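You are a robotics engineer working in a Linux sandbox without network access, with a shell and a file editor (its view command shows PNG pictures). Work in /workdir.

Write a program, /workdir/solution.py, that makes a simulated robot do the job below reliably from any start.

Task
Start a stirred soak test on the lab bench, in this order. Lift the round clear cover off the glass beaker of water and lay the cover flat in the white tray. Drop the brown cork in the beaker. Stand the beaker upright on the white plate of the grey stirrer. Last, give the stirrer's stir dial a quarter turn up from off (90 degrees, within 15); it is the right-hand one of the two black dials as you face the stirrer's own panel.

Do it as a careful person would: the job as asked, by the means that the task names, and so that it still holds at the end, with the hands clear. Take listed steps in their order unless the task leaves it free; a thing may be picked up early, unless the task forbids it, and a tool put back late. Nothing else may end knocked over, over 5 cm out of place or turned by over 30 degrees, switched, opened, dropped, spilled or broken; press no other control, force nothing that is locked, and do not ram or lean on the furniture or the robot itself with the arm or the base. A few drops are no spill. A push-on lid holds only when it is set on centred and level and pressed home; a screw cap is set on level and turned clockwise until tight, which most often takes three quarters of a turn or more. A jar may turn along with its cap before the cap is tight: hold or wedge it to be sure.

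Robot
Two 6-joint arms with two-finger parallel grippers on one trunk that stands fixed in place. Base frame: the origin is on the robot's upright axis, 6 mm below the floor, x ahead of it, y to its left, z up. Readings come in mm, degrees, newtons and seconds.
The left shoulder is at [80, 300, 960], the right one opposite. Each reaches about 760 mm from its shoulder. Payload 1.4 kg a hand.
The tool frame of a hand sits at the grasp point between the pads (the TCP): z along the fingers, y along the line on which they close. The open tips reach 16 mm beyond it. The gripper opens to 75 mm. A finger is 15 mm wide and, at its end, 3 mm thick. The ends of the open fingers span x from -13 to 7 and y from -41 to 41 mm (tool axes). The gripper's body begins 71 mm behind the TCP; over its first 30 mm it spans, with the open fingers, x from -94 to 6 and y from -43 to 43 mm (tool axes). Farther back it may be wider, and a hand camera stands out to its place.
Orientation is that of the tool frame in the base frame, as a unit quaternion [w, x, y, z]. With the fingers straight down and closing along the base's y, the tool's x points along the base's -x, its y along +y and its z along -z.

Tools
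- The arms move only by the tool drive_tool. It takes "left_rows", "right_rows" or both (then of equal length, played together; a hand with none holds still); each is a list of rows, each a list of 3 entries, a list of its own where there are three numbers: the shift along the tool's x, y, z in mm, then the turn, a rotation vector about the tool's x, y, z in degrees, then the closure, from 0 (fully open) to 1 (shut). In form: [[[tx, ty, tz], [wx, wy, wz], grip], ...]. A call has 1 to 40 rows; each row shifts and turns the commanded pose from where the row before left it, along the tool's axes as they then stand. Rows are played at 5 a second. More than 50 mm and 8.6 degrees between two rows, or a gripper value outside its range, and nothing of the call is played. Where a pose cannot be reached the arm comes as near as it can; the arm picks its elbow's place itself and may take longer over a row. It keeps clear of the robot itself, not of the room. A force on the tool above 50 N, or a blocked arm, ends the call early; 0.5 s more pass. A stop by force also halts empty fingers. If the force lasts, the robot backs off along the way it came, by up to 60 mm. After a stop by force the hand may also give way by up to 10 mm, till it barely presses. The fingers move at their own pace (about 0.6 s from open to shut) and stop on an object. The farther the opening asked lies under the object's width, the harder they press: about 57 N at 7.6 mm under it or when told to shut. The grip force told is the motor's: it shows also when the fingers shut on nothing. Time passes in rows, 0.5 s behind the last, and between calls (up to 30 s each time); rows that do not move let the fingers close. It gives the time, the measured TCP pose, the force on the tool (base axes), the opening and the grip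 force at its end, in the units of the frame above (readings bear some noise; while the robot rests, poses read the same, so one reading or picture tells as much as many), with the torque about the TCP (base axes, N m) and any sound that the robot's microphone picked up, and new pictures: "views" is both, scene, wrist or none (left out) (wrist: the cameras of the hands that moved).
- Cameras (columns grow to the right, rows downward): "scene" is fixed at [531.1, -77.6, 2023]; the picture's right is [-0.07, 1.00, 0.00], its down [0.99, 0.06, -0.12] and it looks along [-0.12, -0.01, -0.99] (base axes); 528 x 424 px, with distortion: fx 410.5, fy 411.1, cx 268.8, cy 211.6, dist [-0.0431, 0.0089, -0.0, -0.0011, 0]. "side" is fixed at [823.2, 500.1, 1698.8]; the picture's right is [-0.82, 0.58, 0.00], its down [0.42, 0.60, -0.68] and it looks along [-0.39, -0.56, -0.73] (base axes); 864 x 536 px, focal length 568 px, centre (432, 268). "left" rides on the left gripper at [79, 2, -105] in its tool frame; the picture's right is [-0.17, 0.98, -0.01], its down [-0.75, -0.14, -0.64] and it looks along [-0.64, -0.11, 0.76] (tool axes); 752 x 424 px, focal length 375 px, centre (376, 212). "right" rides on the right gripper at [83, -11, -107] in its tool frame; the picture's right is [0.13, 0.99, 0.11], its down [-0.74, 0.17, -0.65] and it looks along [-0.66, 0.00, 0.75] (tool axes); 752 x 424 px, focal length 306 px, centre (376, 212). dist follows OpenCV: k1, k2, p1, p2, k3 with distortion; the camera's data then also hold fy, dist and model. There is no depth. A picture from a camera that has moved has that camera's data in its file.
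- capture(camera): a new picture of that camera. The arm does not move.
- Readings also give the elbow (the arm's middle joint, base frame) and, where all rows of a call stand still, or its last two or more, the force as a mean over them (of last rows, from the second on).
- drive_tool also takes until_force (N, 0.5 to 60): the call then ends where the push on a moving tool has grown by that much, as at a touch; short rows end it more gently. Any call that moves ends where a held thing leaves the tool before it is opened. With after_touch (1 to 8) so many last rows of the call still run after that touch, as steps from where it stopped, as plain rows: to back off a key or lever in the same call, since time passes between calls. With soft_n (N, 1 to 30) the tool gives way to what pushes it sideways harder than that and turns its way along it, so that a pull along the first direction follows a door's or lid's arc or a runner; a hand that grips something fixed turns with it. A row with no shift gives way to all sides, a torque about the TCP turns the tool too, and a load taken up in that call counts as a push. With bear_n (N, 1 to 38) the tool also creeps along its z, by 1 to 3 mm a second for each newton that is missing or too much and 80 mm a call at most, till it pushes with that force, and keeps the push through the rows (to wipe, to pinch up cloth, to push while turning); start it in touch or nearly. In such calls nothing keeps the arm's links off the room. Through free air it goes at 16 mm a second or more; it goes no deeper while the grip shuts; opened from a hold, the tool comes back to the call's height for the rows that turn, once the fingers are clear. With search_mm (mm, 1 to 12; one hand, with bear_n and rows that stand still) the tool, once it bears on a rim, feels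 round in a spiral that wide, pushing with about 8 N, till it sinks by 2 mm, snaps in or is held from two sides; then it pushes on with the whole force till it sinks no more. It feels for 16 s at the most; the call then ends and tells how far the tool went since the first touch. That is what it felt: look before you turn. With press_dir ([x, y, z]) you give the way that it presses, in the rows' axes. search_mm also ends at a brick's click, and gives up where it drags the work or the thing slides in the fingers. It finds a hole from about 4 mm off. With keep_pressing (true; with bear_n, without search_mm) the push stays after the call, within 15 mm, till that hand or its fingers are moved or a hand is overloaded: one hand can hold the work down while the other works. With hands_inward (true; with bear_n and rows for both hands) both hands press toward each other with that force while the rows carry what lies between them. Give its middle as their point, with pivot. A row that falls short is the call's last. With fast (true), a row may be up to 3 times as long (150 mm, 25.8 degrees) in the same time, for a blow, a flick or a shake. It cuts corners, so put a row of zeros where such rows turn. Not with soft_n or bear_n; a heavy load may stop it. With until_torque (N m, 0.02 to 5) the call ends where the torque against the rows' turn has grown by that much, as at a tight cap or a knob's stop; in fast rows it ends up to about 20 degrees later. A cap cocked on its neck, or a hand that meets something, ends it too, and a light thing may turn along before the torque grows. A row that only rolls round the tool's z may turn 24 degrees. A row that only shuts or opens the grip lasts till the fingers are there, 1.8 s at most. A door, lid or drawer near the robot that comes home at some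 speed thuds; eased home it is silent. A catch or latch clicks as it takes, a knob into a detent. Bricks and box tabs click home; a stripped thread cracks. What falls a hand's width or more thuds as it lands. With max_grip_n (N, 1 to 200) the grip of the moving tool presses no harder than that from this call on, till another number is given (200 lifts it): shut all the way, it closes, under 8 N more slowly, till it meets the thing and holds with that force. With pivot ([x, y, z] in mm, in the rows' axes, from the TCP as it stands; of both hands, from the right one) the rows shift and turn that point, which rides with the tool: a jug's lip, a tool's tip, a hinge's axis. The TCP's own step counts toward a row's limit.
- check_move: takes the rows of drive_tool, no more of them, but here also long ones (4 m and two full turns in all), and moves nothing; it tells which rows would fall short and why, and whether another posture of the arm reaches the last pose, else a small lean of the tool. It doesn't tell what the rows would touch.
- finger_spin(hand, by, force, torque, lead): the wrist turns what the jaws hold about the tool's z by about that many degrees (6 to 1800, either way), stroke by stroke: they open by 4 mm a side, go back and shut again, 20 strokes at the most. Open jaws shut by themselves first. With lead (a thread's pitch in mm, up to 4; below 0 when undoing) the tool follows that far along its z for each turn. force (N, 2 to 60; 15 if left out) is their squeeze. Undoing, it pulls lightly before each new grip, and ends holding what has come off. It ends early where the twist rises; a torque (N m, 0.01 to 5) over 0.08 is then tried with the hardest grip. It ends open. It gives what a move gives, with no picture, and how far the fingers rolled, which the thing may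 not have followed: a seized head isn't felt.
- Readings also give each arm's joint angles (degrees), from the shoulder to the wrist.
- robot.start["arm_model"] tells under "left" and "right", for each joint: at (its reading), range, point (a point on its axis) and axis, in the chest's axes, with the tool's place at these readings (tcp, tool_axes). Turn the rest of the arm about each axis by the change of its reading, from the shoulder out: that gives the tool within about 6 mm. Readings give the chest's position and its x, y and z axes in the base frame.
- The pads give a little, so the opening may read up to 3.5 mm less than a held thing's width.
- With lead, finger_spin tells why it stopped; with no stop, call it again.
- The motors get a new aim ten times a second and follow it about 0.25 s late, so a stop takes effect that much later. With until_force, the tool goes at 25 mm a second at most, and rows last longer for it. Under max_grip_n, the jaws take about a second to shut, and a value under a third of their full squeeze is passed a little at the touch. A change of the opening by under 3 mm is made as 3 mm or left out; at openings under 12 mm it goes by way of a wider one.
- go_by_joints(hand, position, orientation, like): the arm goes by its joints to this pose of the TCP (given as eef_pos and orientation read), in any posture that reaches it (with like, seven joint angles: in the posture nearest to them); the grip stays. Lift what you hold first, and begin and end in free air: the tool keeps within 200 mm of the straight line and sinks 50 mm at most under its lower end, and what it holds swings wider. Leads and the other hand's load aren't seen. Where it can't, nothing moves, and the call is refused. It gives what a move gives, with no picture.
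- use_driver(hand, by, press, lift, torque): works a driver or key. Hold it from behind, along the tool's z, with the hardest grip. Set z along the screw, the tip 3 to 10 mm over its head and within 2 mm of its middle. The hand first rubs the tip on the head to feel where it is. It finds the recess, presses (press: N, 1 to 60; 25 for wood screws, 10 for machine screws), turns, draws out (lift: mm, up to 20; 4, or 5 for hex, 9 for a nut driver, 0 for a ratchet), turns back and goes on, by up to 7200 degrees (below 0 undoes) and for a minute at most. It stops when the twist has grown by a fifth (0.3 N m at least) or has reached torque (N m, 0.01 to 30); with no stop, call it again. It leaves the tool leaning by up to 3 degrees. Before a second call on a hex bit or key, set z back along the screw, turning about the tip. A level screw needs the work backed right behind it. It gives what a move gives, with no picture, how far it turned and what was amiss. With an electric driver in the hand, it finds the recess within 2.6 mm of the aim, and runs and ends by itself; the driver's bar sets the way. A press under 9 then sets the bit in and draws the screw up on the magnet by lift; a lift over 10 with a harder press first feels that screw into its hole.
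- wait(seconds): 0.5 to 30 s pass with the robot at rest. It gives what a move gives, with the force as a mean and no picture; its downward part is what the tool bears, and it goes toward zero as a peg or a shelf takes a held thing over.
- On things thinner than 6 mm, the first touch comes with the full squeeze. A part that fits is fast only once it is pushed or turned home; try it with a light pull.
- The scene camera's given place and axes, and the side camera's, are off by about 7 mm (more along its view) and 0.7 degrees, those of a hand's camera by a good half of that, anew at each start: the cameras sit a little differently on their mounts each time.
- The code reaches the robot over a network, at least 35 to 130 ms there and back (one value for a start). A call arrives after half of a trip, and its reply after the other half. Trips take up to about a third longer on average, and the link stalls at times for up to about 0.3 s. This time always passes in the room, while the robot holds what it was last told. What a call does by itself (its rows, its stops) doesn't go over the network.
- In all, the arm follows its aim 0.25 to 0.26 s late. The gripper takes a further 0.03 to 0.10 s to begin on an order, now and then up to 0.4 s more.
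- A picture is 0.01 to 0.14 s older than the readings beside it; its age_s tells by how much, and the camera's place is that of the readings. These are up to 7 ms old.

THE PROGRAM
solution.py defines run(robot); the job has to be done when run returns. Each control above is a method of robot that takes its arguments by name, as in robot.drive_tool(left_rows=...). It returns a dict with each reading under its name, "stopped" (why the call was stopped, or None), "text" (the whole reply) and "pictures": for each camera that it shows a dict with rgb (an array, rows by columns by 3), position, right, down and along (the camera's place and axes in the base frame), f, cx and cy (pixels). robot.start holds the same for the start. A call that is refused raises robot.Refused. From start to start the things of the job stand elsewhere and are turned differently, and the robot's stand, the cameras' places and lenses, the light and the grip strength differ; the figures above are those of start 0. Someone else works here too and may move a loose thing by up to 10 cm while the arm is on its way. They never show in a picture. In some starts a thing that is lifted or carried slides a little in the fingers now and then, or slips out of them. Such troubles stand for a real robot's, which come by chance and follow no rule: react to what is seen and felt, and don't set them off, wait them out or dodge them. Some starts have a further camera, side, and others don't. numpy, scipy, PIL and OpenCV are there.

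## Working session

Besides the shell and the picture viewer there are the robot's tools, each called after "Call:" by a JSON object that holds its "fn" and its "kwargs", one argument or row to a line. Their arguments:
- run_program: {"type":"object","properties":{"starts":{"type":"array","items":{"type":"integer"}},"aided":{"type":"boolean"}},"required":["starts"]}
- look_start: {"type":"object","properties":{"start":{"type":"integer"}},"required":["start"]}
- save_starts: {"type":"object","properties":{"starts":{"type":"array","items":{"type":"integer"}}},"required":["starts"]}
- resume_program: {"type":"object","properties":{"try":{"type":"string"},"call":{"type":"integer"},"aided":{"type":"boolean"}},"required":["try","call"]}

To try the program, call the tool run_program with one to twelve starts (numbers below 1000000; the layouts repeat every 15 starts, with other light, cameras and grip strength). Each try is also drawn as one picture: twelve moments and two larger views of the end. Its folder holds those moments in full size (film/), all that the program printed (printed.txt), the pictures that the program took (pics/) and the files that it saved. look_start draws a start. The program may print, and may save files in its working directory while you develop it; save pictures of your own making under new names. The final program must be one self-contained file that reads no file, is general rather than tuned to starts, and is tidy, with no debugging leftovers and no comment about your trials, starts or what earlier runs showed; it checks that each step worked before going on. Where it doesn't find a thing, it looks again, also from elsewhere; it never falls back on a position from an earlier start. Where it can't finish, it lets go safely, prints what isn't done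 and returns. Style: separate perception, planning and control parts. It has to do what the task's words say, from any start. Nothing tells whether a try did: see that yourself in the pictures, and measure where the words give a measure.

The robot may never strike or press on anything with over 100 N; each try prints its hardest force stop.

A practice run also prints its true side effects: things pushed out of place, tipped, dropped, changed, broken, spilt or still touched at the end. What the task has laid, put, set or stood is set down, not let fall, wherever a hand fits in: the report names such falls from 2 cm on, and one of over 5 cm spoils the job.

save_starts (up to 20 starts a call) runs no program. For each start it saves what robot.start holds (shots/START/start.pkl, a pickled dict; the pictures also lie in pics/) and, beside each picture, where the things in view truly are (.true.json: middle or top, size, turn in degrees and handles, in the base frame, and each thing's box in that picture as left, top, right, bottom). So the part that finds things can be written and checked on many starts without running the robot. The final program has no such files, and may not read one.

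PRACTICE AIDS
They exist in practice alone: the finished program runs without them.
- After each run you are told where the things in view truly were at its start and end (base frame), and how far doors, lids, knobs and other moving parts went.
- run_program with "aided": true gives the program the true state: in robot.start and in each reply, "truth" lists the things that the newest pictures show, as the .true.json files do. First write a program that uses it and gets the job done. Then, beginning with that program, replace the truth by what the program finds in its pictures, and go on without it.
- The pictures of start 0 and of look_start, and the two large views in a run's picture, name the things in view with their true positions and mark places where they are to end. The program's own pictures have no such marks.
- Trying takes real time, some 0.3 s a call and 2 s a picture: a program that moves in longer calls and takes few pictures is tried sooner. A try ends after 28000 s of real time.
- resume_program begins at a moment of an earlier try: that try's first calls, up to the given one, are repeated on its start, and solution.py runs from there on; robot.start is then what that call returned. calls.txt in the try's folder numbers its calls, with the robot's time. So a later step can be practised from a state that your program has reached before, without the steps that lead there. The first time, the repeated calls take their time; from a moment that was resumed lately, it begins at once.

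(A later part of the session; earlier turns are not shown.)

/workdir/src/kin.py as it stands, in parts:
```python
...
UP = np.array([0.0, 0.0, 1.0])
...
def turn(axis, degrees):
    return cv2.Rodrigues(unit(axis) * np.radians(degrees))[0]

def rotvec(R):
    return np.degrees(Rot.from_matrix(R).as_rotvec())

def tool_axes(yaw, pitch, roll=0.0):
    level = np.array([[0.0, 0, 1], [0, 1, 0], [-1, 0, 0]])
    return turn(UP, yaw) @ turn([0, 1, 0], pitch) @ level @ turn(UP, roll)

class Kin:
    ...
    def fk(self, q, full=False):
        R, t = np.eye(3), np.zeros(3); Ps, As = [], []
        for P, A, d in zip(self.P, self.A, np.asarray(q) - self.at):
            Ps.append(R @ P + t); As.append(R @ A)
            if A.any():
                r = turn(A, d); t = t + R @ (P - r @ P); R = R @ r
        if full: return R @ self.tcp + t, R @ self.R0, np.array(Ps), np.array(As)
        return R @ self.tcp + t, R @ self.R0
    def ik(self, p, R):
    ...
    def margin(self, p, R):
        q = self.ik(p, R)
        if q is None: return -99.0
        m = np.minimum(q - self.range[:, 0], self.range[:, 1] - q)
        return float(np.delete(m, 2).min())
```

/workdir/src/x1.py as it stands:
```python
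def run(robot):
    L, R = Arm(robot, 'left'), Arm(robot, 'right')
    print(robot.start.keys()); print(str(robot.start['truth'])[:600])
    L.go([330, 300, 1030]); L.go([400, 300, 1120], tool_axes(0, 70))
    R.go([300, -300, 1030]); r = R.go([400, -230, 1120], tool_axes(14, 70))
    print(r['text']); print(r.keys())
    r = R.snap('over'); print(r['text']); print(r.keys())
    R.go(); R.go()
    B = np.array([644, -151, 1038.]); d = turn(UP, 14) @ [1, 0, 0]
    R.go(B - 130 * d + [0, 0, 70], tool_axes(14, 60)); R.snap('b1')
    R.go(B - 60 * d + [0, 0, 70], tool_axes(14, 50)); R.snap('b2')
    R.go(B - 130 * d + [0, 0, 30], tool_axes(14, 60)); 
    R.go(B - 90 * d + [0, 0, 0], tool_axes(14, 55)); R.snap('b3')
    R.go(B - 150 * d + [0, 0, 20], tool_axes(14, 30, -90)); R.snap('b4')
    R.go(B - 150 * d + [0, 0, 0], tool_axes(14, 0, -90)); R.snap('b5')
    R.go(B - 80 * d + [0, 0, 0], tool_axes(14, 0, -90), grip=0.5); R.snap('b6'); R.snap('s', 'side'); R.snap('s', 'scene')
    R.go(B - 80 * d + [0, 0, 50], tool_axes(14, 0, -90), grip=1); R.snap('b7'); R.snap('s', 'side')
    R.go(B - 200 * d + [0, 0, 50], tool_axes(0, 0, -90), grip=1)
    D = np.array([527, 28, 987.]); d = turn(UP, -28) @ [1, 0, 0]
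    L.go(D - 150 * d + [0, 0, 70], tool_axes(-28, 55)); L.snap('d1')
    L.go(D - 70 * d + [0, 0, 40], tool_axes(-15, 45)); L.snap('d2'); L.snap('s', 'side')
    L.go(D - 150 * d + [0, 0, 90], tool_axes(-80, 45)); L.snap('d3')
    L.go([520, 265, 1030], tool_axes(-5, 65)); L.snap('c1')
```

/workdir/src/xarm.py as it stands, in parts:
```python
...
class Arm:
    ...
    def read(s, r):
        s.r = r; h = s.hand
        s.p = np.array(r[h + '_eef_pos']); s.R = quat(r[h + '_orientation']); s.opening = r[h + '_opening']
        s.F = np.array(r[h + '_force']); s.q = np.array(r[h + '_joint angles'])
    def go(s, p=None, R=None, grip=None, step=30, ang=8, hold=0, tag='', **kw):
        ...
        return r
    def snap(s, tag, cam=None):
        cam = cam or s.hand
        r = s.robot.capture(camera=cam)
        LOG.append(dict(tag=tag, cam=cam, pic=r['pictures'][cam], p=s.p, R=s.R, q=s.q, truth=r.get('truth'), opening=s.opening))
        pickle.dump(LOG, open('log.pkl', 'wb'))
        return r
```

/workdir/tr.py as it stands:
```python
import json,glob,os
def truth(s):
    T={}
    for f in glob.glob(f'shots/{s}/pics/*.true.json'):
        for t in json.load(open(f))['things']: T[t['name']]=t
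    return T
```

```bash
cd /workdir; ls runs/002_start0 runs/002_start0/pics; head -c 5500 runs/002_start0/printed.txt
```

```text
runs/002_start0:
calls.txt
film
film.png
log.pkl
pics
printed.txt
solution.py

runs/002_start0/pics:
000_left.json
000_left.png
000_right.json
000_right.png
000_scene.json
000_scene.png
000_side.json
000_side.png
006_right.json
006_right.png
010_right.json
010_right.png
012_right.json
012_right.png
016_right.json
016_right.png
018_right.json
018_right.png
021_right.json
021_right.png
023_right.json
023_right.png
024_side.json
024_side.png
025_scene.json
025_scene.png
027_right.json
027_right.png
028_side.json
028_side.png
032_left.json
032_left.png
034_left.json
034_left.png
035_side.json
035_side.png
037_left.json
037_left.png
040_left.json
040_left.png
dict_keys(['stopped', 'text', 'clock', 'left_eef_pos', 'left_orientation', 'left_force', 'left_torque', 'left_opening', 'left_gripper_force', 'left_joint angles', 'left_elbow', 'right_eef_pos', 'right_orientation', 'right_force', 'right_torque', 'right_opening', 'right_gripper_force', 'right_joint angles', 'right_elbow', 'chest position', 'chest axes', 'truth', 'pictures', 'arm_model'])
[{'name': 'sample pot lid', 'centre': [644.0, -151.0, 1038.0], 'size': [95.0, 95.0, 5.0], 'yaw': -174.0, 'tilt': 0, 'foot_top_z': [1035.0, 1040.0]}, {'name': 'white weighing tray', 'top': [582.0, -381.0, 939.0], 'size': [178.0, 138.0], 'yaw': 99.0}, {'name': 'agglomerate cork', 'centre': [606.0, 256.0, 947.0], 'size': [25.0, 25.0, 46.0], 'yaw': 173.0, 'tilt': 90, 'foot_top_z': [933.0, 961.0]}, {'name': 'lab beaker', 'centre': [646.0, -151.0, 985.0], 'size': [79.0, 75.0, 100.0], 'yaw': -174.0, 'tilt': 0, 'foot_top_z': [935.0, 1035.0]}, {'name': 'plate', 'top': [698.0, 51.0, 1040.0], 'size': [13
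 left cmd [ 330.  300. 1030.] err [ 0.5  0.6 -5.6] rot [-0.   0.6 -0. ] F [-0.1  0.4 -1.8] open 75.0 0.0 stop None q [-0. 11.  0. 82. 88. 90.  0.]
 left cmd [ 400.  300. 1120.] err [-69.5   0.6 -95.7] rot [-0.  21.1  0.2] F [-0.4  1.1 -0.9] open 75.0 0.0 stop None q [-0. 11.  0. 82. 88. 90.  0.]
 right cmd [ 300. -300. 1030.] err [-0.1 -1.6 -6.3] rot [-0.   0.9  0.1] F [-1.2 -0.9 -2.2] open 75.0 0.0 stop None q [-0.  4.  0. 91. 86. 90. -0.]
 right cmd [ 400. -230. 1120.] err [-62.6 -44.5 -57. ] rot [-1.7 11.4 -8.9] F [-3.2 -0.2 -2.8] open 75.0 0.0 stop None q [ 5.  6.  0. 78. 87. 90.  0.]
clock: 5.3
left_eef_pos: [330.5, 300.6, 1024.3]
left_orientation: [-0.01, -0.002, 1.0, 0.0]
left_force: [0.2, 1.8, -2.0]
left_torque: [0.0, 0.01, -0.02]
left_opening: 75.0
left_gripper_force: 0.0
left_joint angles: [-0.1, 11.1, 0.0, 82.5, 87.5, 90.0, 0.0]
left_elbow: [131.1, 300.0, 1219.1]
right_eef_pos: [337.4, -274.5, 1063.0]
right_orientation: [0.074, -0.044, 0.996, 0.005]
right_force: [-3.2, -0.2, -2.8]
right_torque: [0.02, 0.0, -0.01]
right_opening: 75.0
right_gripper_force: 0.0
right_joint angles: [5.1, 6.3, 0.0, 77.8, 87.4, 89.8, 0.0]
right_elbow: [109.1, -296.0, 1222.1]
right hand out of reach, approached as far as the arm can: row 3 (row 3: joint 4 at its end (1 is at the shoulder); short by 18.0 mm and 2.0 degrees)
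right joints allow a turn about the tool's z of: [120.0, -120.0]
chest position: [-0.1, 0.0, 959.9]
chest axes: [[1.0, 0.0, 0.0], [0.0, 1.0, 0.0], [0.0, 0.0, 1.0]]
dict_keys(['stopped', 'text', 'clock', 'left_eef_pos', 'left_orientation', 'left_force', 'left_torque', 'left_opening', 'left_gripper_force', 'left_joint angles', 'left_elbow', 'right_eef_pos', 'right_orientation', 'right_force', 'right_torque', 'right_opening', 'right_gripper_force', 'right_joint angles', 'right_elbow', 'right hand out of reach, approached as far as the arm can', "right joints allow a turn about the tool's z of", 'chest position', 'chest axes', 'truth', 'pictures'])
taken
dict_keys(['stopped', 'text', 'taken', 'truth', 'pictures'])
 right cmd [ 400. -230. 1120.] err [-62.6 -44.5 -57. ] rot [-1.7 11.4 -8.9] F [-2.1 -1.8 -2.6] open 75.0 0.1 stop None q [ 5.  6.  0. 78. 87. 90.  0.]
 right cmd [ 400. -230. 1120.] err [-62.6 -44.5 -57. ] rot [-1.7 11.4 -8.9] F [-3.6 -1.2 -3.2] open 75.0 0.1 stop None q [ 5.  6.  0. 78. 87. 90.  0.]
 right cmd [ 517.9 -182.4 1108. ] err [-63.2 -64.7 -81.8] rot [-1.5 11.8 -8.1] F [-8.5 -2.8 -5.2] open 75.0 0.0 stop None q [ 7. 22.  0. 66. 73. 90.  2.]
 right cmd [ 585.8 -165.5 1108. ] err [-66.  -74.2 -95.2] rot [-1.3 11.7 -8.5] F [-1.7 -1.9  0.3] open 75.0 0.1 stop None q [ 7. 27.  0. 65. 60. 90.  2.]
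 right cmd [ 517.9 -182.4 1068. ] err [-66.5 -63.8 -84.9] rot [-1.7 11.8 -8.4] F [9.4 1.6 3.4] open 75.0 0.1 stop None q [ 8. 20.  0. 80. 62. 90.  2.]
 right cmd [ 556.7 -172.8 1038. ] err [-75.3 -68.3 -83.2] rot [-1.6 10.8 -8.3] F [-5.9 -1.6  1.3] open 75.0 0.0 stop None q [ 8. 21.  0. 85. 49. 91.  2.]
 right cmd [ 498.5 -187.3 1058. ] err [-70.9 -59.9 -78.2] rot [-1.7 11.9 -8.9] F [5.2 3.1 1.1] open 75.0 0.0 stop None q [ 20. -13.   0. 134.  12. 100. -80.]
 right cmd [ 498.5 -187.3 1038. ] err [-81.8 -61.8 -68.1] rot [ -1.7   9.9 -10.1] F [-19.    1.7  10.3] open 74.6 0.0 stop None q [ 24.  -5.   0. 166. -60. 110. -87.]
 right cmd [ 566.4 -170.4 1038. ] err [-152.8  -79.4  -85.3] rot [ -2.9  11.9 -11.2] F [-5.2  2.8  2.1] open 37.6 0.1 stop stopped in row 2 (right hand): the force on the tool passed its limit at 60 N (the readings are from after the stop); the commanded pose is now the measured one q [ 25.  -2.   0. 166. -61. 112. -86.]
clock: 17.5
left_eef_pos: [330.7, 300.9, 1024.2]
left_orientation: [-0.01, -0.002, 1.0, 0.0]
left_force: [0.0, 0.0, 0.7]
left_torque: [-0.02, 0.0, -0.01]
left_opening: 75.0
left_gripper_force: 0.1
left_joint angles: [-0.2, 11.1, 0.0, 82.5, 87.5, 90.0, 0.0]
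left_elbow: [131.1, 300.0, 1219.1]
right_eef_pos: [413.6, -249.8, 952.7]
right_orientation: [-0.45, 0.568, -0.532, 0.438]
right_force: [-5.2, 2.8, 2.1]
right_torque: [-0.01, 0.01, -0.08]
right_opening: 37.6
right_gripper_force: 0.1
right_joint angles: [24.7, -1.7, 0.0, 166.1, -61.3, 111.5, -86.2]
right_elbow: [71.0, -294.8, 1224.1]
right joints allow a turn about the tool's z of: [210.0, -30.0]
chest position: [-0.0, 0.0, 960.0]
chest axes: [[1.0, 0.0, 0.0001], [0.0, 1.0, 0.0], [-0.0001, 0.0, 1.0]]
stops so far: 1, the hardest at 60 N
stopped in row 2 (right hand): the force on the tool passed its limit at 60 N (the readings are f
```

View /workdir/runs/002_start0/film.png

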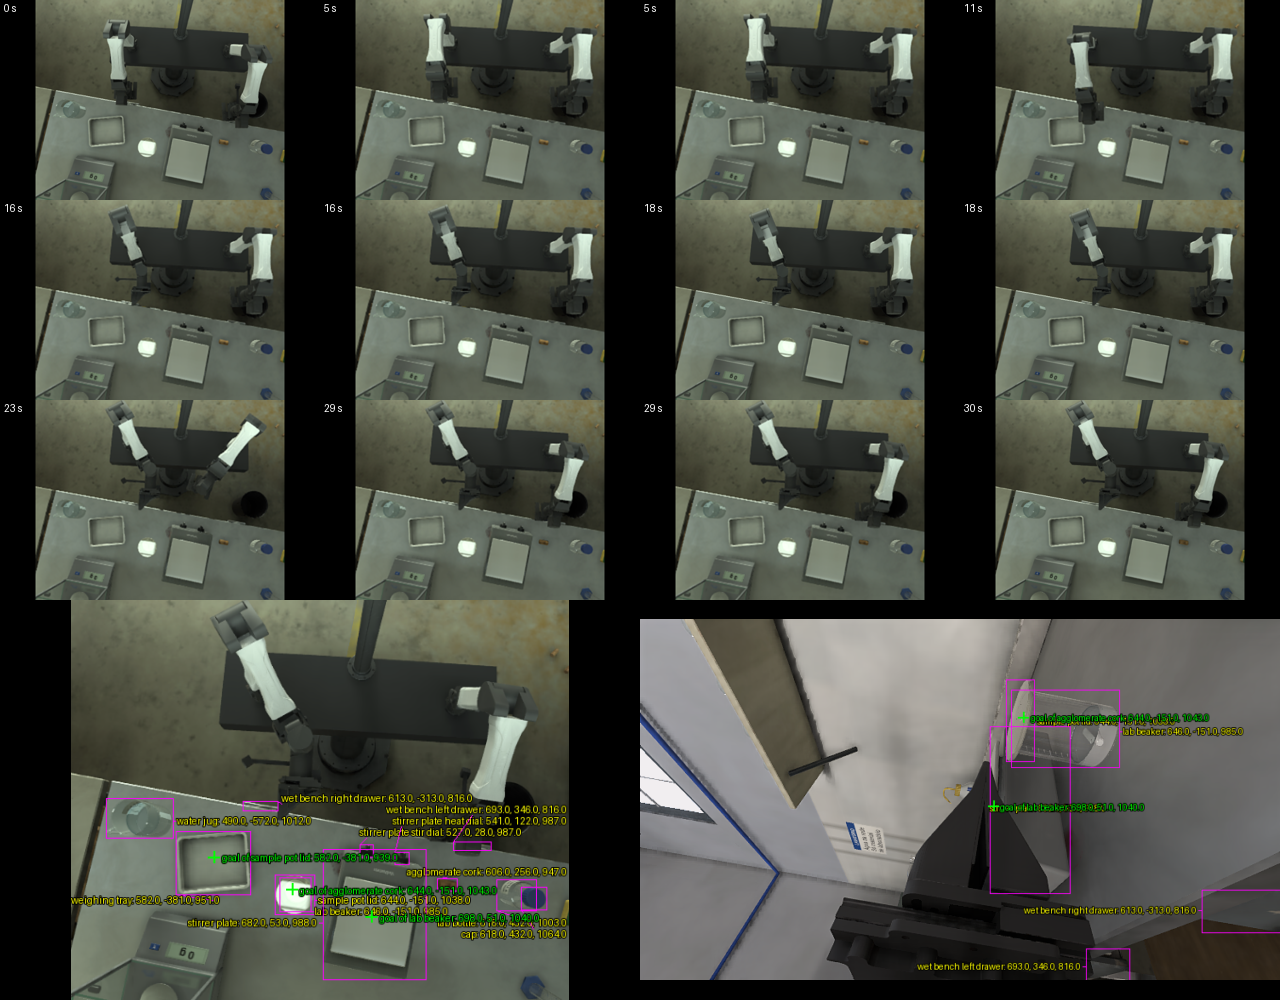

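```bash
cd /workdir; python3 - <<'E'
s=open('src/xarm.py').read()
a=s.index('    def go('); b=s.index('    def snap(')
s=s[:a]+'''    def go(s, p=None, R=None, grip=None, step=30, ang=7, hold=0, tag='', lin=False, **kw):
        p = s.cp if p is None else np.asarray(p, float); R = s.cR if R is None else R
        if grip is not None: s.grip = grip
        if s.K.margin(p, R) < 1: print('UNREACHABLE', tag, p, s.K.ik(p, R)); return
        w = rotvec(s.cR.T @ R)
        n = int(max(1, np.ceil(np.linalg.norm(p - s.cp) / step), np.ceil(np.linalg.norm(w) / ang)))
        if lin:
            poses = [(s.cp + (p - s.cp) * i / n, s.cR @ Rot.from_rotvec(np.radians(w * i / n)).as_matrix()) for i in range(1, n + 1)]
        else:
            q0, q1 = s.K.ik(s.cp, s.cR), s.K.ik(p, R); n = max(n, int(abs(q1 - q0).max() / 7) + 1)
            poses = [s.K.fk(q0 + (q1 - q0) * i / n) for i in range(1, n)] + [(p, R)]
        rows = []; pc, Rc = s.cp, s.cR
        for a, B in poses:
            rows.append([(Rc.T @ (a - pc)).tolist(), rotvec(Rc.T @ B).tolist(), float(s.grip)]); pc, Rc = a, B
        rows += [[[0, 0, 0], [0, 0, 0], float(s.grip)]] * hold
        for i in range(0, len(rows), 40):
            r = s.robot.drive_tool(**{s.hand + '_rows': rows[i:i + 40]}, **kw); s.read(r)
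            if r['stopped']: break
        s.cp, s.cR = p, R
        print(tag, s.hand, 'cmd', p, 'err', s.p - p, 'rot', rotvec(s.R @ R.T), 'F', s.F, 'open', s.opening, r[s.hand + '_gripper_force'], 'stop', r['stopped'], 'q', s.q.round())
        for k in r:
            if 'reach' in k or 'sound' in k or 'heard' in k: print('   !!', k, r[k])
        if r['stopped'] or 'out of reach' in r['text']: s.cp, s.cR = s.p.copy(), s.R.copy()
        return r
'''+s[b:]
open('src/xarm.py','w').write(s)
s=open('src/x1.py').read()
s=s.replace("    print(robot.start.keys()); print(str(robot.start['truth'])[:600])\n","").replace("    print(r['text']); print(r.keys())\n","").replace("; print(r['text']); print(r.keys())","")
s=s.replace('1030]); L.go([400, 300, 1120], tool_axes(0, 70))','1010]); L.go([400, 300, 1120], tool_axes(0, 60))').replace("R.go([300, -300, 1030])","R.go([300, -300, 1010])").replace("tool_axes(14, 70)","tool_axes(14, 60)").replace("[0, 0, 70], tool_axes(14, 60)","[0, 0, 70], tool_axes(14, 55)")
open('src/x1.py','w').write(s)
E
cat src/kin.py src/xarm.py src/x1.py > solution.py
```

```text
(no output)
```

Call:
{"fn": "run_program", "kwargs": {
  "starts": [0],
  "aided": true
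}}

```text
start 0: the program ran to its end; ended at 31 s after 34 calls; force stops 0; side effects: none; picture: runs/003_start0/film.png
truly, at the start (base frame, mm): sample pot lid middle [644.0, -151.0, 1038.0], turned -174.0 degrees; white weighing tray top [582.0, -381.0, 939.0], turned 99.0 degrees; agglomerate cork middle [606.0, 256.0, 947.0], turned 173.0 degrees; lab beaker middle [646.0, -151.0, 985.0], turned -174.0 degrees; plate top [698.0, 51.0, 1040.0], turned -98.0 degrees; stirrer plate stir dial middle [527.0, 28.0, 987.0], turned to 0.0 degrees (shut 0.0, open 180.0); stirrer plate heat dial middle [541.0, 122.0, 987.0], turned to 270.0 degrees (shut 270.0, open 0.0); lab bottle middle [618.0, 432.0, 1003.0], turned -48.0 degrees; weighing tray middle [582.0, -381.0, 951.0], turned 99.0 degrees; wet bench left drawer middle [693.0, 346.0, 816.0], slid to 0.0 (shut 0.0, open 350.0); wet bench right drawer middle [613.0, -313.0, 816.0], slid to -0.0 (shut 0.0, open 350.0); cap middle [618.0, 432.0, 1064.0], turned -48.0 degrees; water jug middle [490.0, -572.0, 1012.0], turned -57.0 degrees; stirrer plate middle [682.0, 53.0, 988.0], turned -98.0 degrees; sponge middle [675.0, 632.0, 952.0]
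truly, at the end (base frame, mm): sample pot lid middle [644.0, -151.0, 1038.0], turned -174.0 degrees; white weighing tray top [582.0, -381.0, 939.0], turned 99.0 degrees; agglomerate cork middle [606.0, 256.0, 947.0], turned 173.0 degrees; lab beaker middle [646.0, -151.0, 985.0], turned -174.0 degrees; plate top [698.0, 51.0, 1040.0], turned -98.0 degrees; stirrer plate stir dial middle [527.0, 28.0, 987.0], turned to 0.0 degrees (shut 0.0, open 180.0); stirrer plate heat dial middle [541.0, 122.0, 987.0], turned to 270.0 degrees (shut 270.0, open 0.0); cap middle [618.0, 432.0, 1064.0], turned -48.0 degrees; lab bottle middle [618.0, 432.0, 1003.0], turned -48.0 degrees; weighing tray middle [582.0, -381.0, 951.0], turned 99.0 degrees; stirrer plate middle [682.0, 53.0, 988.0], turned -98.0 degrees; wet bench left drawer middle [693.0, 346.0, 816.0], slid to 0.0 (shut 0.0, open 350.0); wet bench right drawer middle [613.0, -313.0, 816.0], slid to -0.0 (shut 0.0, open 350.0); water jug middle [490.0, -572.0, 1012.0], turned -57.0 degrees; sponge middle [675.0, 632.0, 952.0]; measuring cylinder middle [868.0, 500.0, 1071.0], turned -172.0 degrees
truly, parts that move: stirrer plate stir dial turns from 0 (shut) to 180 (open) degrees: 0 at the start, 0 to 0 on the way, 0 at the end; stirrer plate heat dial turns from 270 (shut) to 0 (open) degrees: 270 at the start, 270 to 270 on the way, 270 at the end; wet bench left drawer slides from 0 (shut) to 350 (open) mm: 0 at the start, 0 to 0 on the way, 0 at the end; wet bench right drawer slides from 0 (shut) to 350 (open) mm: -0 at the start, -0 to -0 on the way, -0 at the end; lab balance tare button slides from 0 (shut) to 2 (open) mm: -0 at the start, -0 to -0 on the way, -0 at the end
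 [-0.  5.  0. 69. 77. 90.  0.]
 right cmd [ 300. -300. 1010.] err [-0.9 -1.6 -5.1] rot [-0.   0.8  0.1] F [ 0.3 -0.6 -1.2] open 75.0 0.0 stop None q [-0.  3.  0. 96. 82. 90. -0.]
 right cmd [ 400. -230. 1120.] err [-0.8  0.   0.5] rot [-0.   0.2 -0.7] F [-5.  -1.9 -6.3] open 75.0 0.2 stop None q [11.  6.  0. 67. 77. 89. -2.]
 right cmd [ 400. -230. 1120.] err [-0.9  0.1  0.6] rot [-0.   0.2 -0.7] F [-3.6 -1.7 -4.5] open 75.0 0.1 stop None q [11.  6.  0. 67. 77. 89. -2.]
 right cmd [ 400. -230. 1120.] err [-0.9  0.1  0.6] rot [-0.   0.2 -0.7] F [-3.6 -1.7 -3.7] open 75.0 0.1 stop None q [11.  6.  0. 67. 77. 89. -2.]
 right cmd [ 517.9 -182.4 1108. ] err [-0.1 -2.3  2.7] rot [-0.  -0.4 -0. ] F [6.2 1.4 6.4] open 75.0 0.0 stop None q [14. 34.  0. 32. 78. 90.  0.]
UNREACHABLE  [ 585.8 -165.5 1108. ] None
 right cmd [ 517.9 -182.4 1068. ] err [-1.8 -2.5 -5.1] rot [-0.3  0.5  0.1] F [9.9 1.8 6.2] open 75.0 0.1 stop None q [14. 34.  0. 43. 74. 90.  0.]
 right cmd [ 556.7 -172.8 1038. ] err [-2.3 -1.4  6.2] rot [ 0.1 -0.7  0.2] F [-10.   -2.   -6.2] open 75.0 0.0 stop None q [14. 34.  0. 49. 61. 90.  0.]
 right cmd [ 498.5 -187.3 1058. ] err [ 2.2 -0.5 -1.9] rot [ 0.5  0.8 -0.1] F [4.8 1.4 1.6] open 75.0 0.0 stop None q [ 22.  -4.   0. 117.   7.  97. -85.]
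 right cmd [ 498.5 -187.3 1038. ] err [1.2 1.9 3.2] rot [ 0.7 -0.2  0.2] F [ 2.6 -0.8  0.7] open 75.0 0.1 stop None q [ 24.   5.   0. 145. -60.  99. -90.]
 right cmd [ 566.4 -170.4 1038. ] err [-2.2  0.3  2.3] rot [ 0.6 -0.5 -0.1] F [-6.3 -1.3  1.4] open 38.1 0.0 stop None q [ 22.  18.   0. 129. -58.  98. -90.]
 right cmd [ 566.4 -170.4 1088. ] err [ 0.   2.5 -5.6] rot [ 0.2  0.5 -0. ] F [-1.7 -0.3 -1.8] open 0.0 43.8 stop None q [ 22.  12.   0. 124. -45.  98. -90.]
 right cmd [ 449.9 -199.4 1088. ] err [0.6 4.6 3.7] rot [0.1 0.2 0.2] F [ 5.2  1.5 -0.2] open 0.0 43.0 stop None q [ 34.  -9.   0. 144. -44. 123. -90.]
 left cmd [ 394.6   98.4 1057. ] err [-2.3  1.6  4.6] rot [ 0.2  0.1 -0.2] F [ 0.5  1.  -0.1] open 75.0 0.1 stop None q [32.  5.  0. 85. 56. 92.  3.]
 left cmd [ 465.2   60.9 1027. ] err [-0.3  2.3  5.6] rot [-0.4 -0.1 -0.2] F [-3.2  4.  -1.2] open 75.0 0.2 stop None q [ 34.  14.   0.  86.  36. 103.  13.]
 left cmd [ 394.6   98.4 1077. ] err [ 0.3 -1.9 -6.6] rot [0.6 0.6 0.2] F [-0.1 -2.  -1.4] open 75.0 0.1 stop None q [ 20.  10.   0.  78.  66.  53. -50.]
 left cmd [ 520.  265. 1030.] err [-2.9 -3.3  3.2] rot [-0.4 -0.2 -0.7] F [-8.6  0.9 -5.4] open 75.0 0.1 stop None q [ 5. 32.  0. 52. 71. 89. -1.]
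```

```bash
cd /workdir; cat > vw.py <<'E'
import pickle,sys,cv2,numpy as np
def upright(p):
    im=p['rgb']; r,d=p['right'][2],p['down'][2]
    if abs(d)>=abs(r): k=0 if d<0 else 2
    else: k=1 if r>0 else 3
    return np.ascontiguousarray(np.rot90(im,k))
def mosaic(ims,cols,out):
    h=max(i.shape[0] for i in ims); w=max(i.shape[1] for i in ims)
    rows=-(-len(ims)//cols); M=np.zeros((rows*h,cols*w,3),np.uint8)
    for k,i in enumerate(ims):
        if i.ndim==2: i=np.dstack([i]*3)
        M[k//cols*h:k//cols*h+i.shape[0],k%cols*w:k%cols*w+i.shape[1]]=i
    cv2.imwrite(out,M[...,::-1])
if __name__=='__main__':
    L=pickle.load(open(sys.argv[1]+'/log.pkl','rb'))
    print([(i,e['tag'],e['cam']) for i,e in enumerate(L)])
    mosaic([upright(L[int(i)]['pic']) for i in sys.argv[4:]],int(sys.argv[3]),sys.argv[2])
E
python3 vw.py runs/003_start0 v/a.png 2 0 1 3 11 12 15;python3 vw.py runs/003_start0 v/b.png 4 4 5 6 9
```

```text
[(0, 'over', 'right'), (1, 'b1', 'right'), (2, 'b2', 'right'), (3, 'b3', 'right'), (4, 'b4', 'right'), (5, 'b5', 'right'), (6, 'b6', 'right'), (7, 's', 'side'), (8, 's', 'scene'), (9, 'b7', 'right'), (10, 's', 'side'), (11, 'd1', 'left'), (12, 'd2', 'left'), (13, 's', 'side'), (14, 'd3', 'left'), (15, 'c1', 'left')]
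[(0, 'over', 'right'), (1, 'b1', 'right'), (2, 'b2', 'right'), (3, 'b3', 'right'), (4, 'b4', 'right'), (5, 'b5', 'right'), (6, 'b6', 'right'), (7, 's', 'side'), (8, 's', 'scene'), (9, 'b7', 'right'), (10, 's', 'side'), (11, 'd1', 'left'), (12, 'd2', 'left'), (13, 's', 'side'), (14, 'd3', 'left'), (15, 'c1', 'left')]
```

View /workdir/v/a.png

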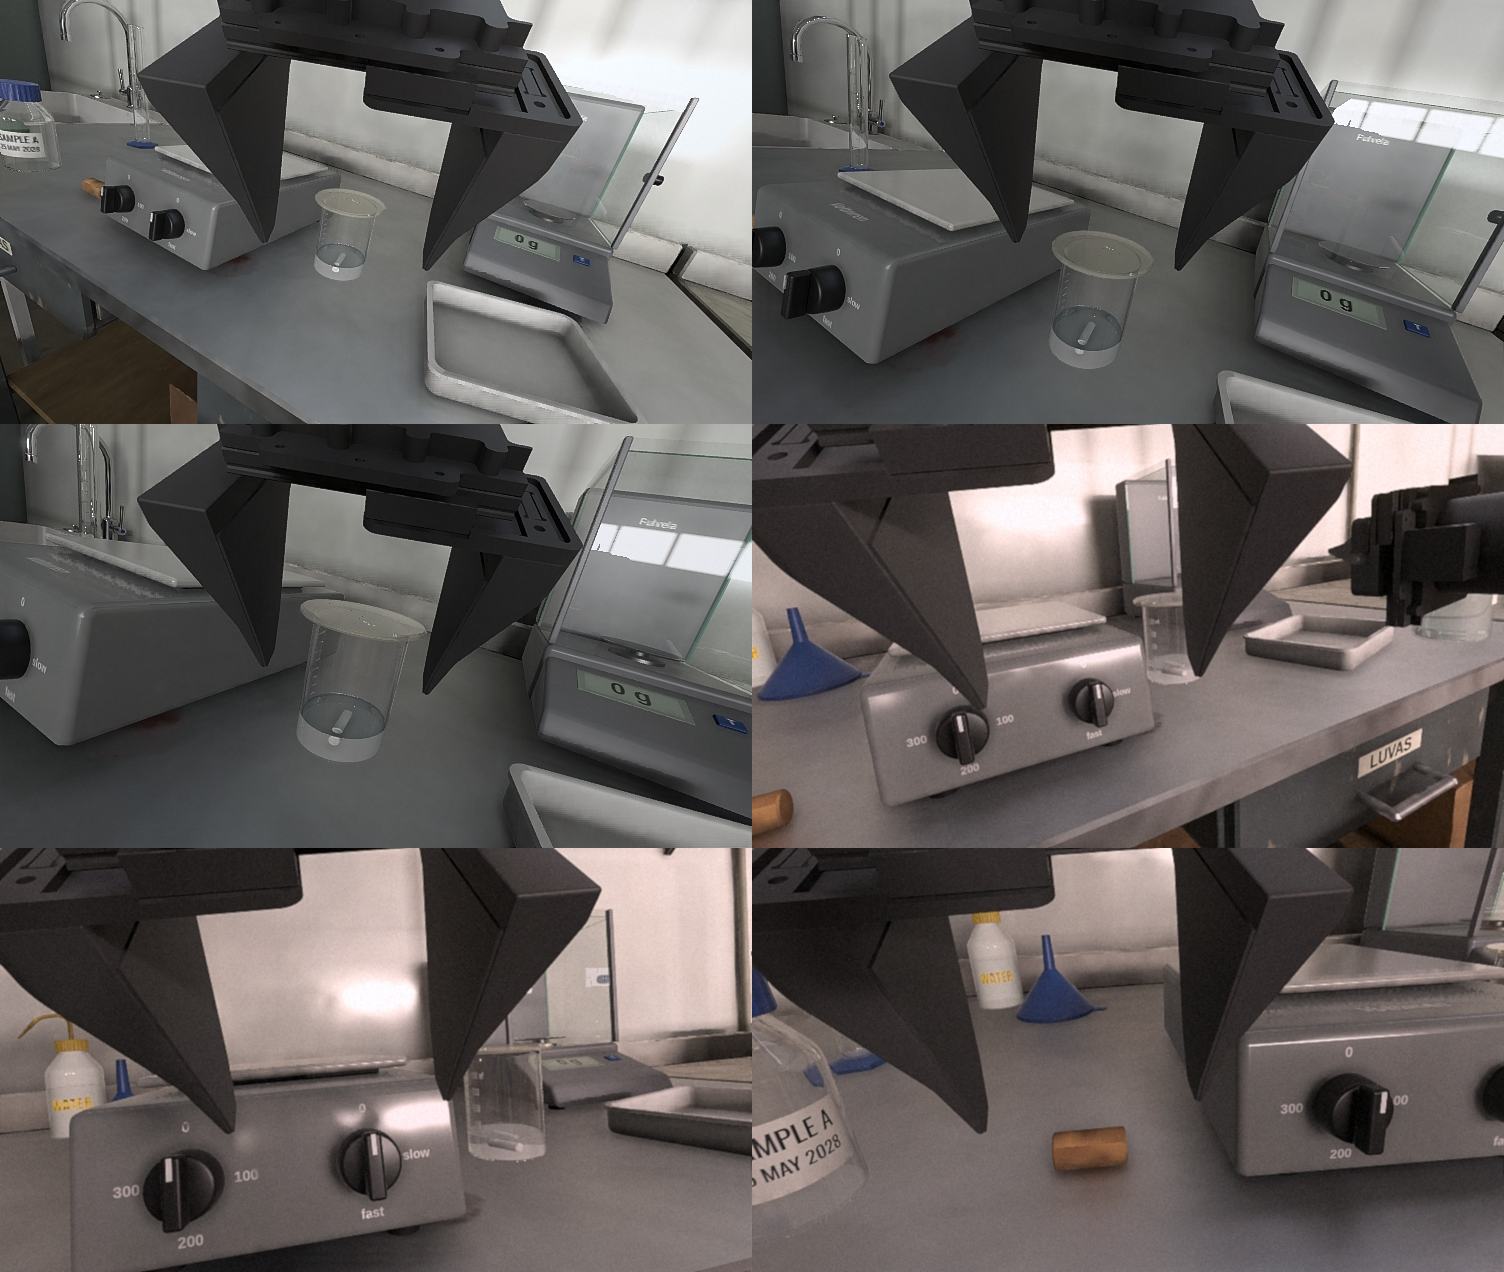

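View /workdir/v/b.png

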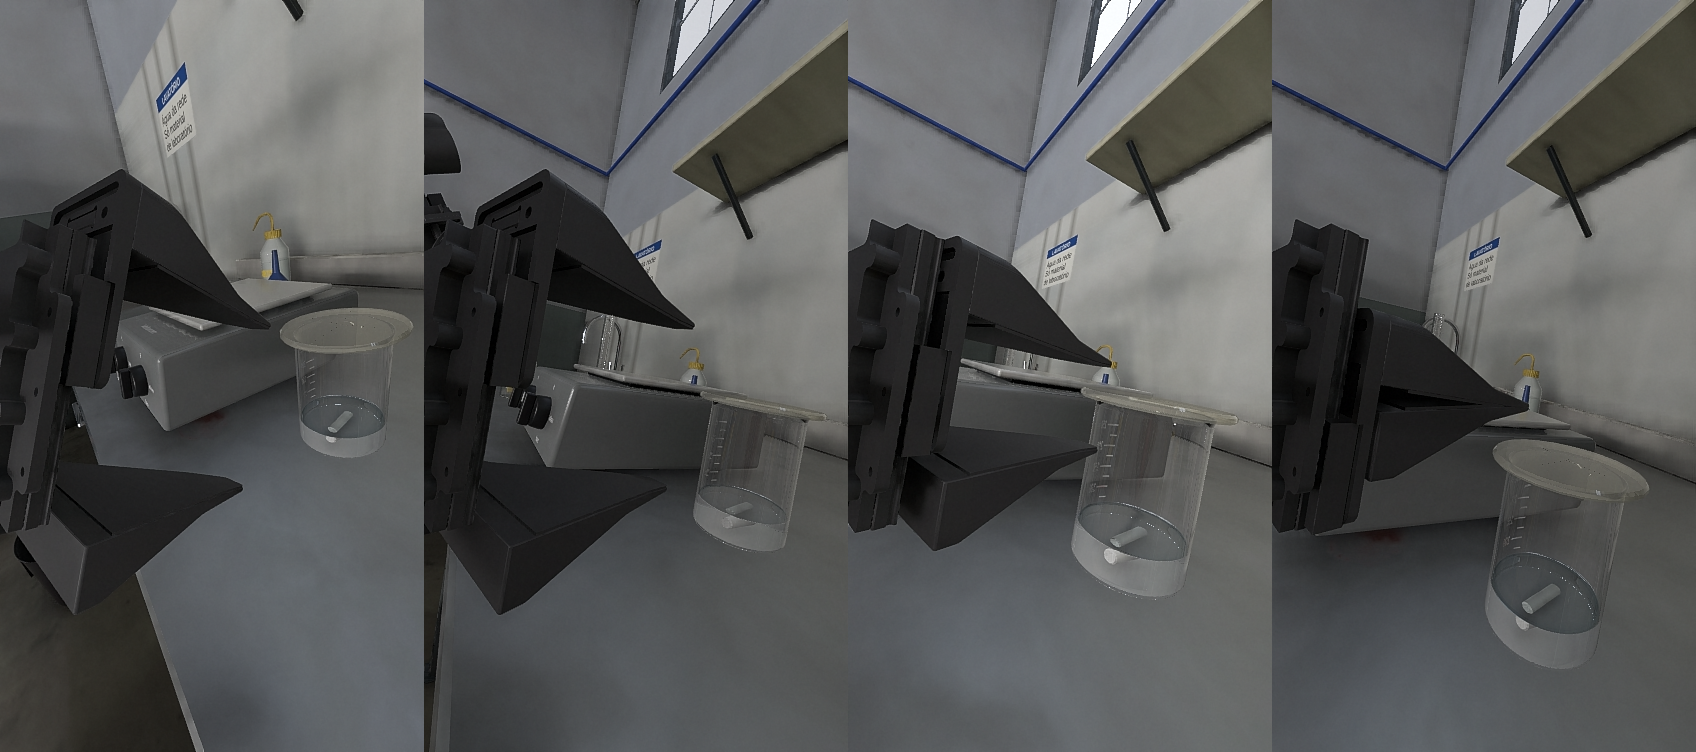

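```bash
cd /workdir; python3 - <<'E'
from vw import *
L=pickle.load(open('runs/003_start0/log.pkl','rb'))
def z(im,x,y,w,h,k): return cv2.resize(cv2.convertScaleAbs(im[y:y+h,x:x+w],alpha=1.6),None,fx=k,fy=k,interpolation=cv2.INTER_CUBIC)
mosaic([z(upright(L[6]['pic']),200,350,210,270,3.4),z(L[7]['pic']['rgb'],250,110,250,270,3.4)],2,'v/a.png')
E
```

```text
(no output)
```

View /workdir/v/a.png

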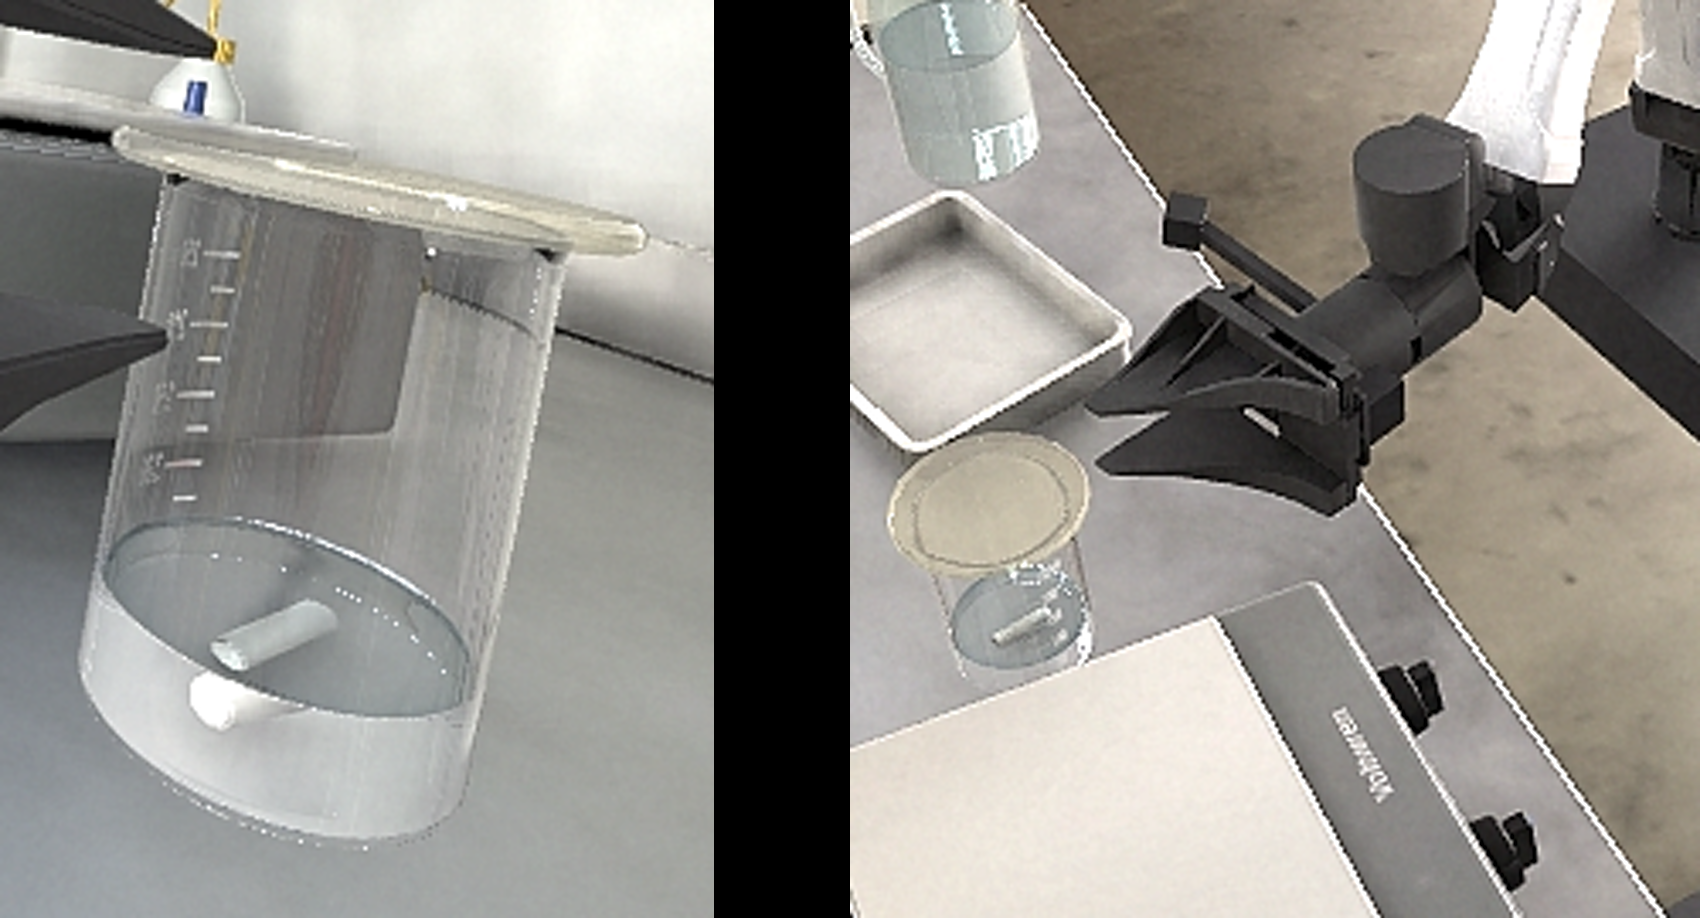

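```bash
cd /workdir; cat > ov.py <<'E'
from vw import *
from tr import *
exec(open('src/kin.py').read())
def proj(p,X):
    d=np.atleast_2d(X)-p['position']; x,y,z=d@p['right'],d@p['down'],d@p['along']
    x,y=x/z,y/z
    if 'dist' in p:
        k1,k2,p1,p2,k3=p['dist']; r=x*x+y*y; g=1+k1*r+k2*r*r+k3*r**3
        x,y=x*g+2*p1*x*y+p2*(r+2*x*x),y*g+p1*(r+2*y*y)+2*p2*x*y
    uv=np.c_[x*p['f']+p['cx'],y*p.get('fy',p['f'])+p['cy']]; uv[z<1]=-1000
    return uv
def circ(c,r,n=60):
    a=np.linspace(0,2*np.pi,n); return np.array(c)+r*np.c_[np.cos(a),np.sin(a),0*a]
def rect(c,w,h,yaw):
    t=np.linspace(-1,1,20);o=np.ones(20)
    q=np.r_[np.c_[t,o],np.c_[t,-o],np.c_[o,t],np.c_[-o,t]]*[w/2,h/2]
    return np.array(c)+np.c_[q,q[:,0]*0]@turn(UP,yaw).T
def model(T):
    l=T['sample pot lid'];b=T['lab beaker'];t=T['weighing tray'];P=T['plate']
    return np.r_[circ(l['centre'],l['size'][0]/2),circ(l['centre'][:2]+[b['foot_top_z'][0]],b['size'][1]/2),rect(t['centre'][:2]+[t['foot_top_z'][1]],*t['size'][:2],t['yaw']),rect(P['top'],P['size'][0]*1.33,P['size'][0]*1.33,P['yaw']),[T[n]['centre'] for n in ['stirrer plate stir dial','stirrer plate heat dial','agglomerate cork'] if n in T]]
if __name__=='__main__':
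    L=pickle.load(open('runs/003_start0/log.pkl','rb')); X=model(truth(0)); ims=[]
    for i in [0,1,3,11,12,14]:
        p=dict(L[i]['pic']); im=p['rgb'].copy()
        for u,v in proj(p,X): cv2.circle(im,(int(u),int(v)),1,(255,0,0),-1)
        p['rgb']=im; ims.append(upright(p))
    mosaic(ims,2,'v/a.png')
E
python3 ov.py
cat > t2.py <<'E'
from tr import *
exec(open('src/kin.py').read())
d=pickle.load(open(f'shots/0/start.pkl','rb'))
K={h:Kin(d['arm_model'][h],np.array(d['chest position'])) for h in('left','right')}
def maxp(k,X,roll=0):
    az=np.degrees(np.arctan2(*(X-k.base)[1::-1]))
    ok=[t for t in range(-10,91) if (q:=k.ik(X,tool_axes(az,t,roll))) is not None and k.margin(X,tool_axes(az,t,roll))>2 and q[3]>28]
    return max(ok) if ok else -99
for s in range(15):
    T=truth(s); l=np.array(T['sample pot lid']['centre']); h=T['lab beaker']['size'][2]; P=np.array(T['plate']['top']); C=np.array(T['agglomerate cork']['centre']);t=np.array(T['white weighing tray']['top']);D=np.array(T['stirrer plate stir dial']['centre'])
    print(s,h,*[f"| {n} pinch {maxp(k,l-[0,0,3])} plate {maxp(k,P+[0,0,h])} body {maxp(k,P+[0,0,.65*h])} cork {maxp(k,C)} drop {maxp(k,l+[0,0,25])} tray {maxp(k,t+[0,0,25],90)} dial {maxp(k,D)}".replace('-99','-') for n,k in K.items()])
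E
python3 t2.py
```

```text
0 100.0 | left pinch 9 plate 10 body 15 cork 63 drop 5 tray - dial 60 | right pinch 42 plate -3 body 3 cork - drop 38 tray 76 dial 54
1 91.0 | left pinch 17 plate 26 body 29 cork 76 drop 15 tray 34 dial 69 | right pinch 49 plate 14 body 18 cork 19 drop 47 tray 90 dial 60
2 89.0 | left pinch 51 plate 42 body 46 cork 78 drop 49 tray 54 dial 87 | right pinch 21 plate - body - cork - drop 19 tray 69 dial 24
3 102.0 | left pinch - plate - body - cork 4 drop - tray - dial 13 | right pinch 63 plate 27 body 33 cork 42 drop 58 tray 90 dial 79
4 88.0 | left pinch 57 plate 48 body 51 cork 83 drop 55 tray 43 dial 88 | right pinch 39 plate - body - cork - drop 37 tray 85 dial 39
5 91.0 | left pinch - plate - body - cork - drop - tray - dial 20 | right pinch 80 plate 42 body 46 cork 45 drop 76 tray 90 dial 80
6 99.0 | left pinch 24 plate 17 body 22 cork 63 drop 21 tray - dial 71 | right pinch 35 plate - body - cork - drop 31 tray 64 dial 36
7 100.0 | left pinch 32 plate 29 body 34 cork 84 drop 29 tray - dial 74 | right pinch 42 plate - body -5 cork - drop 39 tray 73 dial 53
8 89.0 | left pinch - plate - body - cork - drop - tray - dial 22 | right pinch 88 plate 44 body 48 cork 44 drop 84 tray 90 dial 89
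9 101.0 | left pinch 26 plate 12 body 17 cork 69 drop 23 tray - dial 62 | right pinch 34 plate - body - cork - drop 31 tray 59 dial 38
10 92.0 | left pinch 43 plate 34 body 38 cork 75 drop 40 tray 40 dial 76 | right pinch 40 plate - body - cork - drop 38 tray 74 dial 45
11 91.0 | left pinch 11 plate 12 body 15 cork 67 drop 9 tray - dial 48 | right pinch 43 plate - body -6 cork - drop 40 tray 54 dial 53
12 90.0 | left pinch 45 plate 42 body 45 cork 79 drop 42 tray - dial 81 | right pinch 26 plate - body - cork - drop 24 tray 53 dial 36
13 93.0 | left pinch 38 plate 36 body 40 cork 82 drop 36 tray 30 dial 78 | right pinch 39 plate - body - cork - drop 36 tray 75 dial 48
14 91.0 | left pinch - plate - body - cork - drop - tray - dial 10 | right pinch 78 plate 40 body 44 cork 36 drop 75 tray 90 dial 78
```

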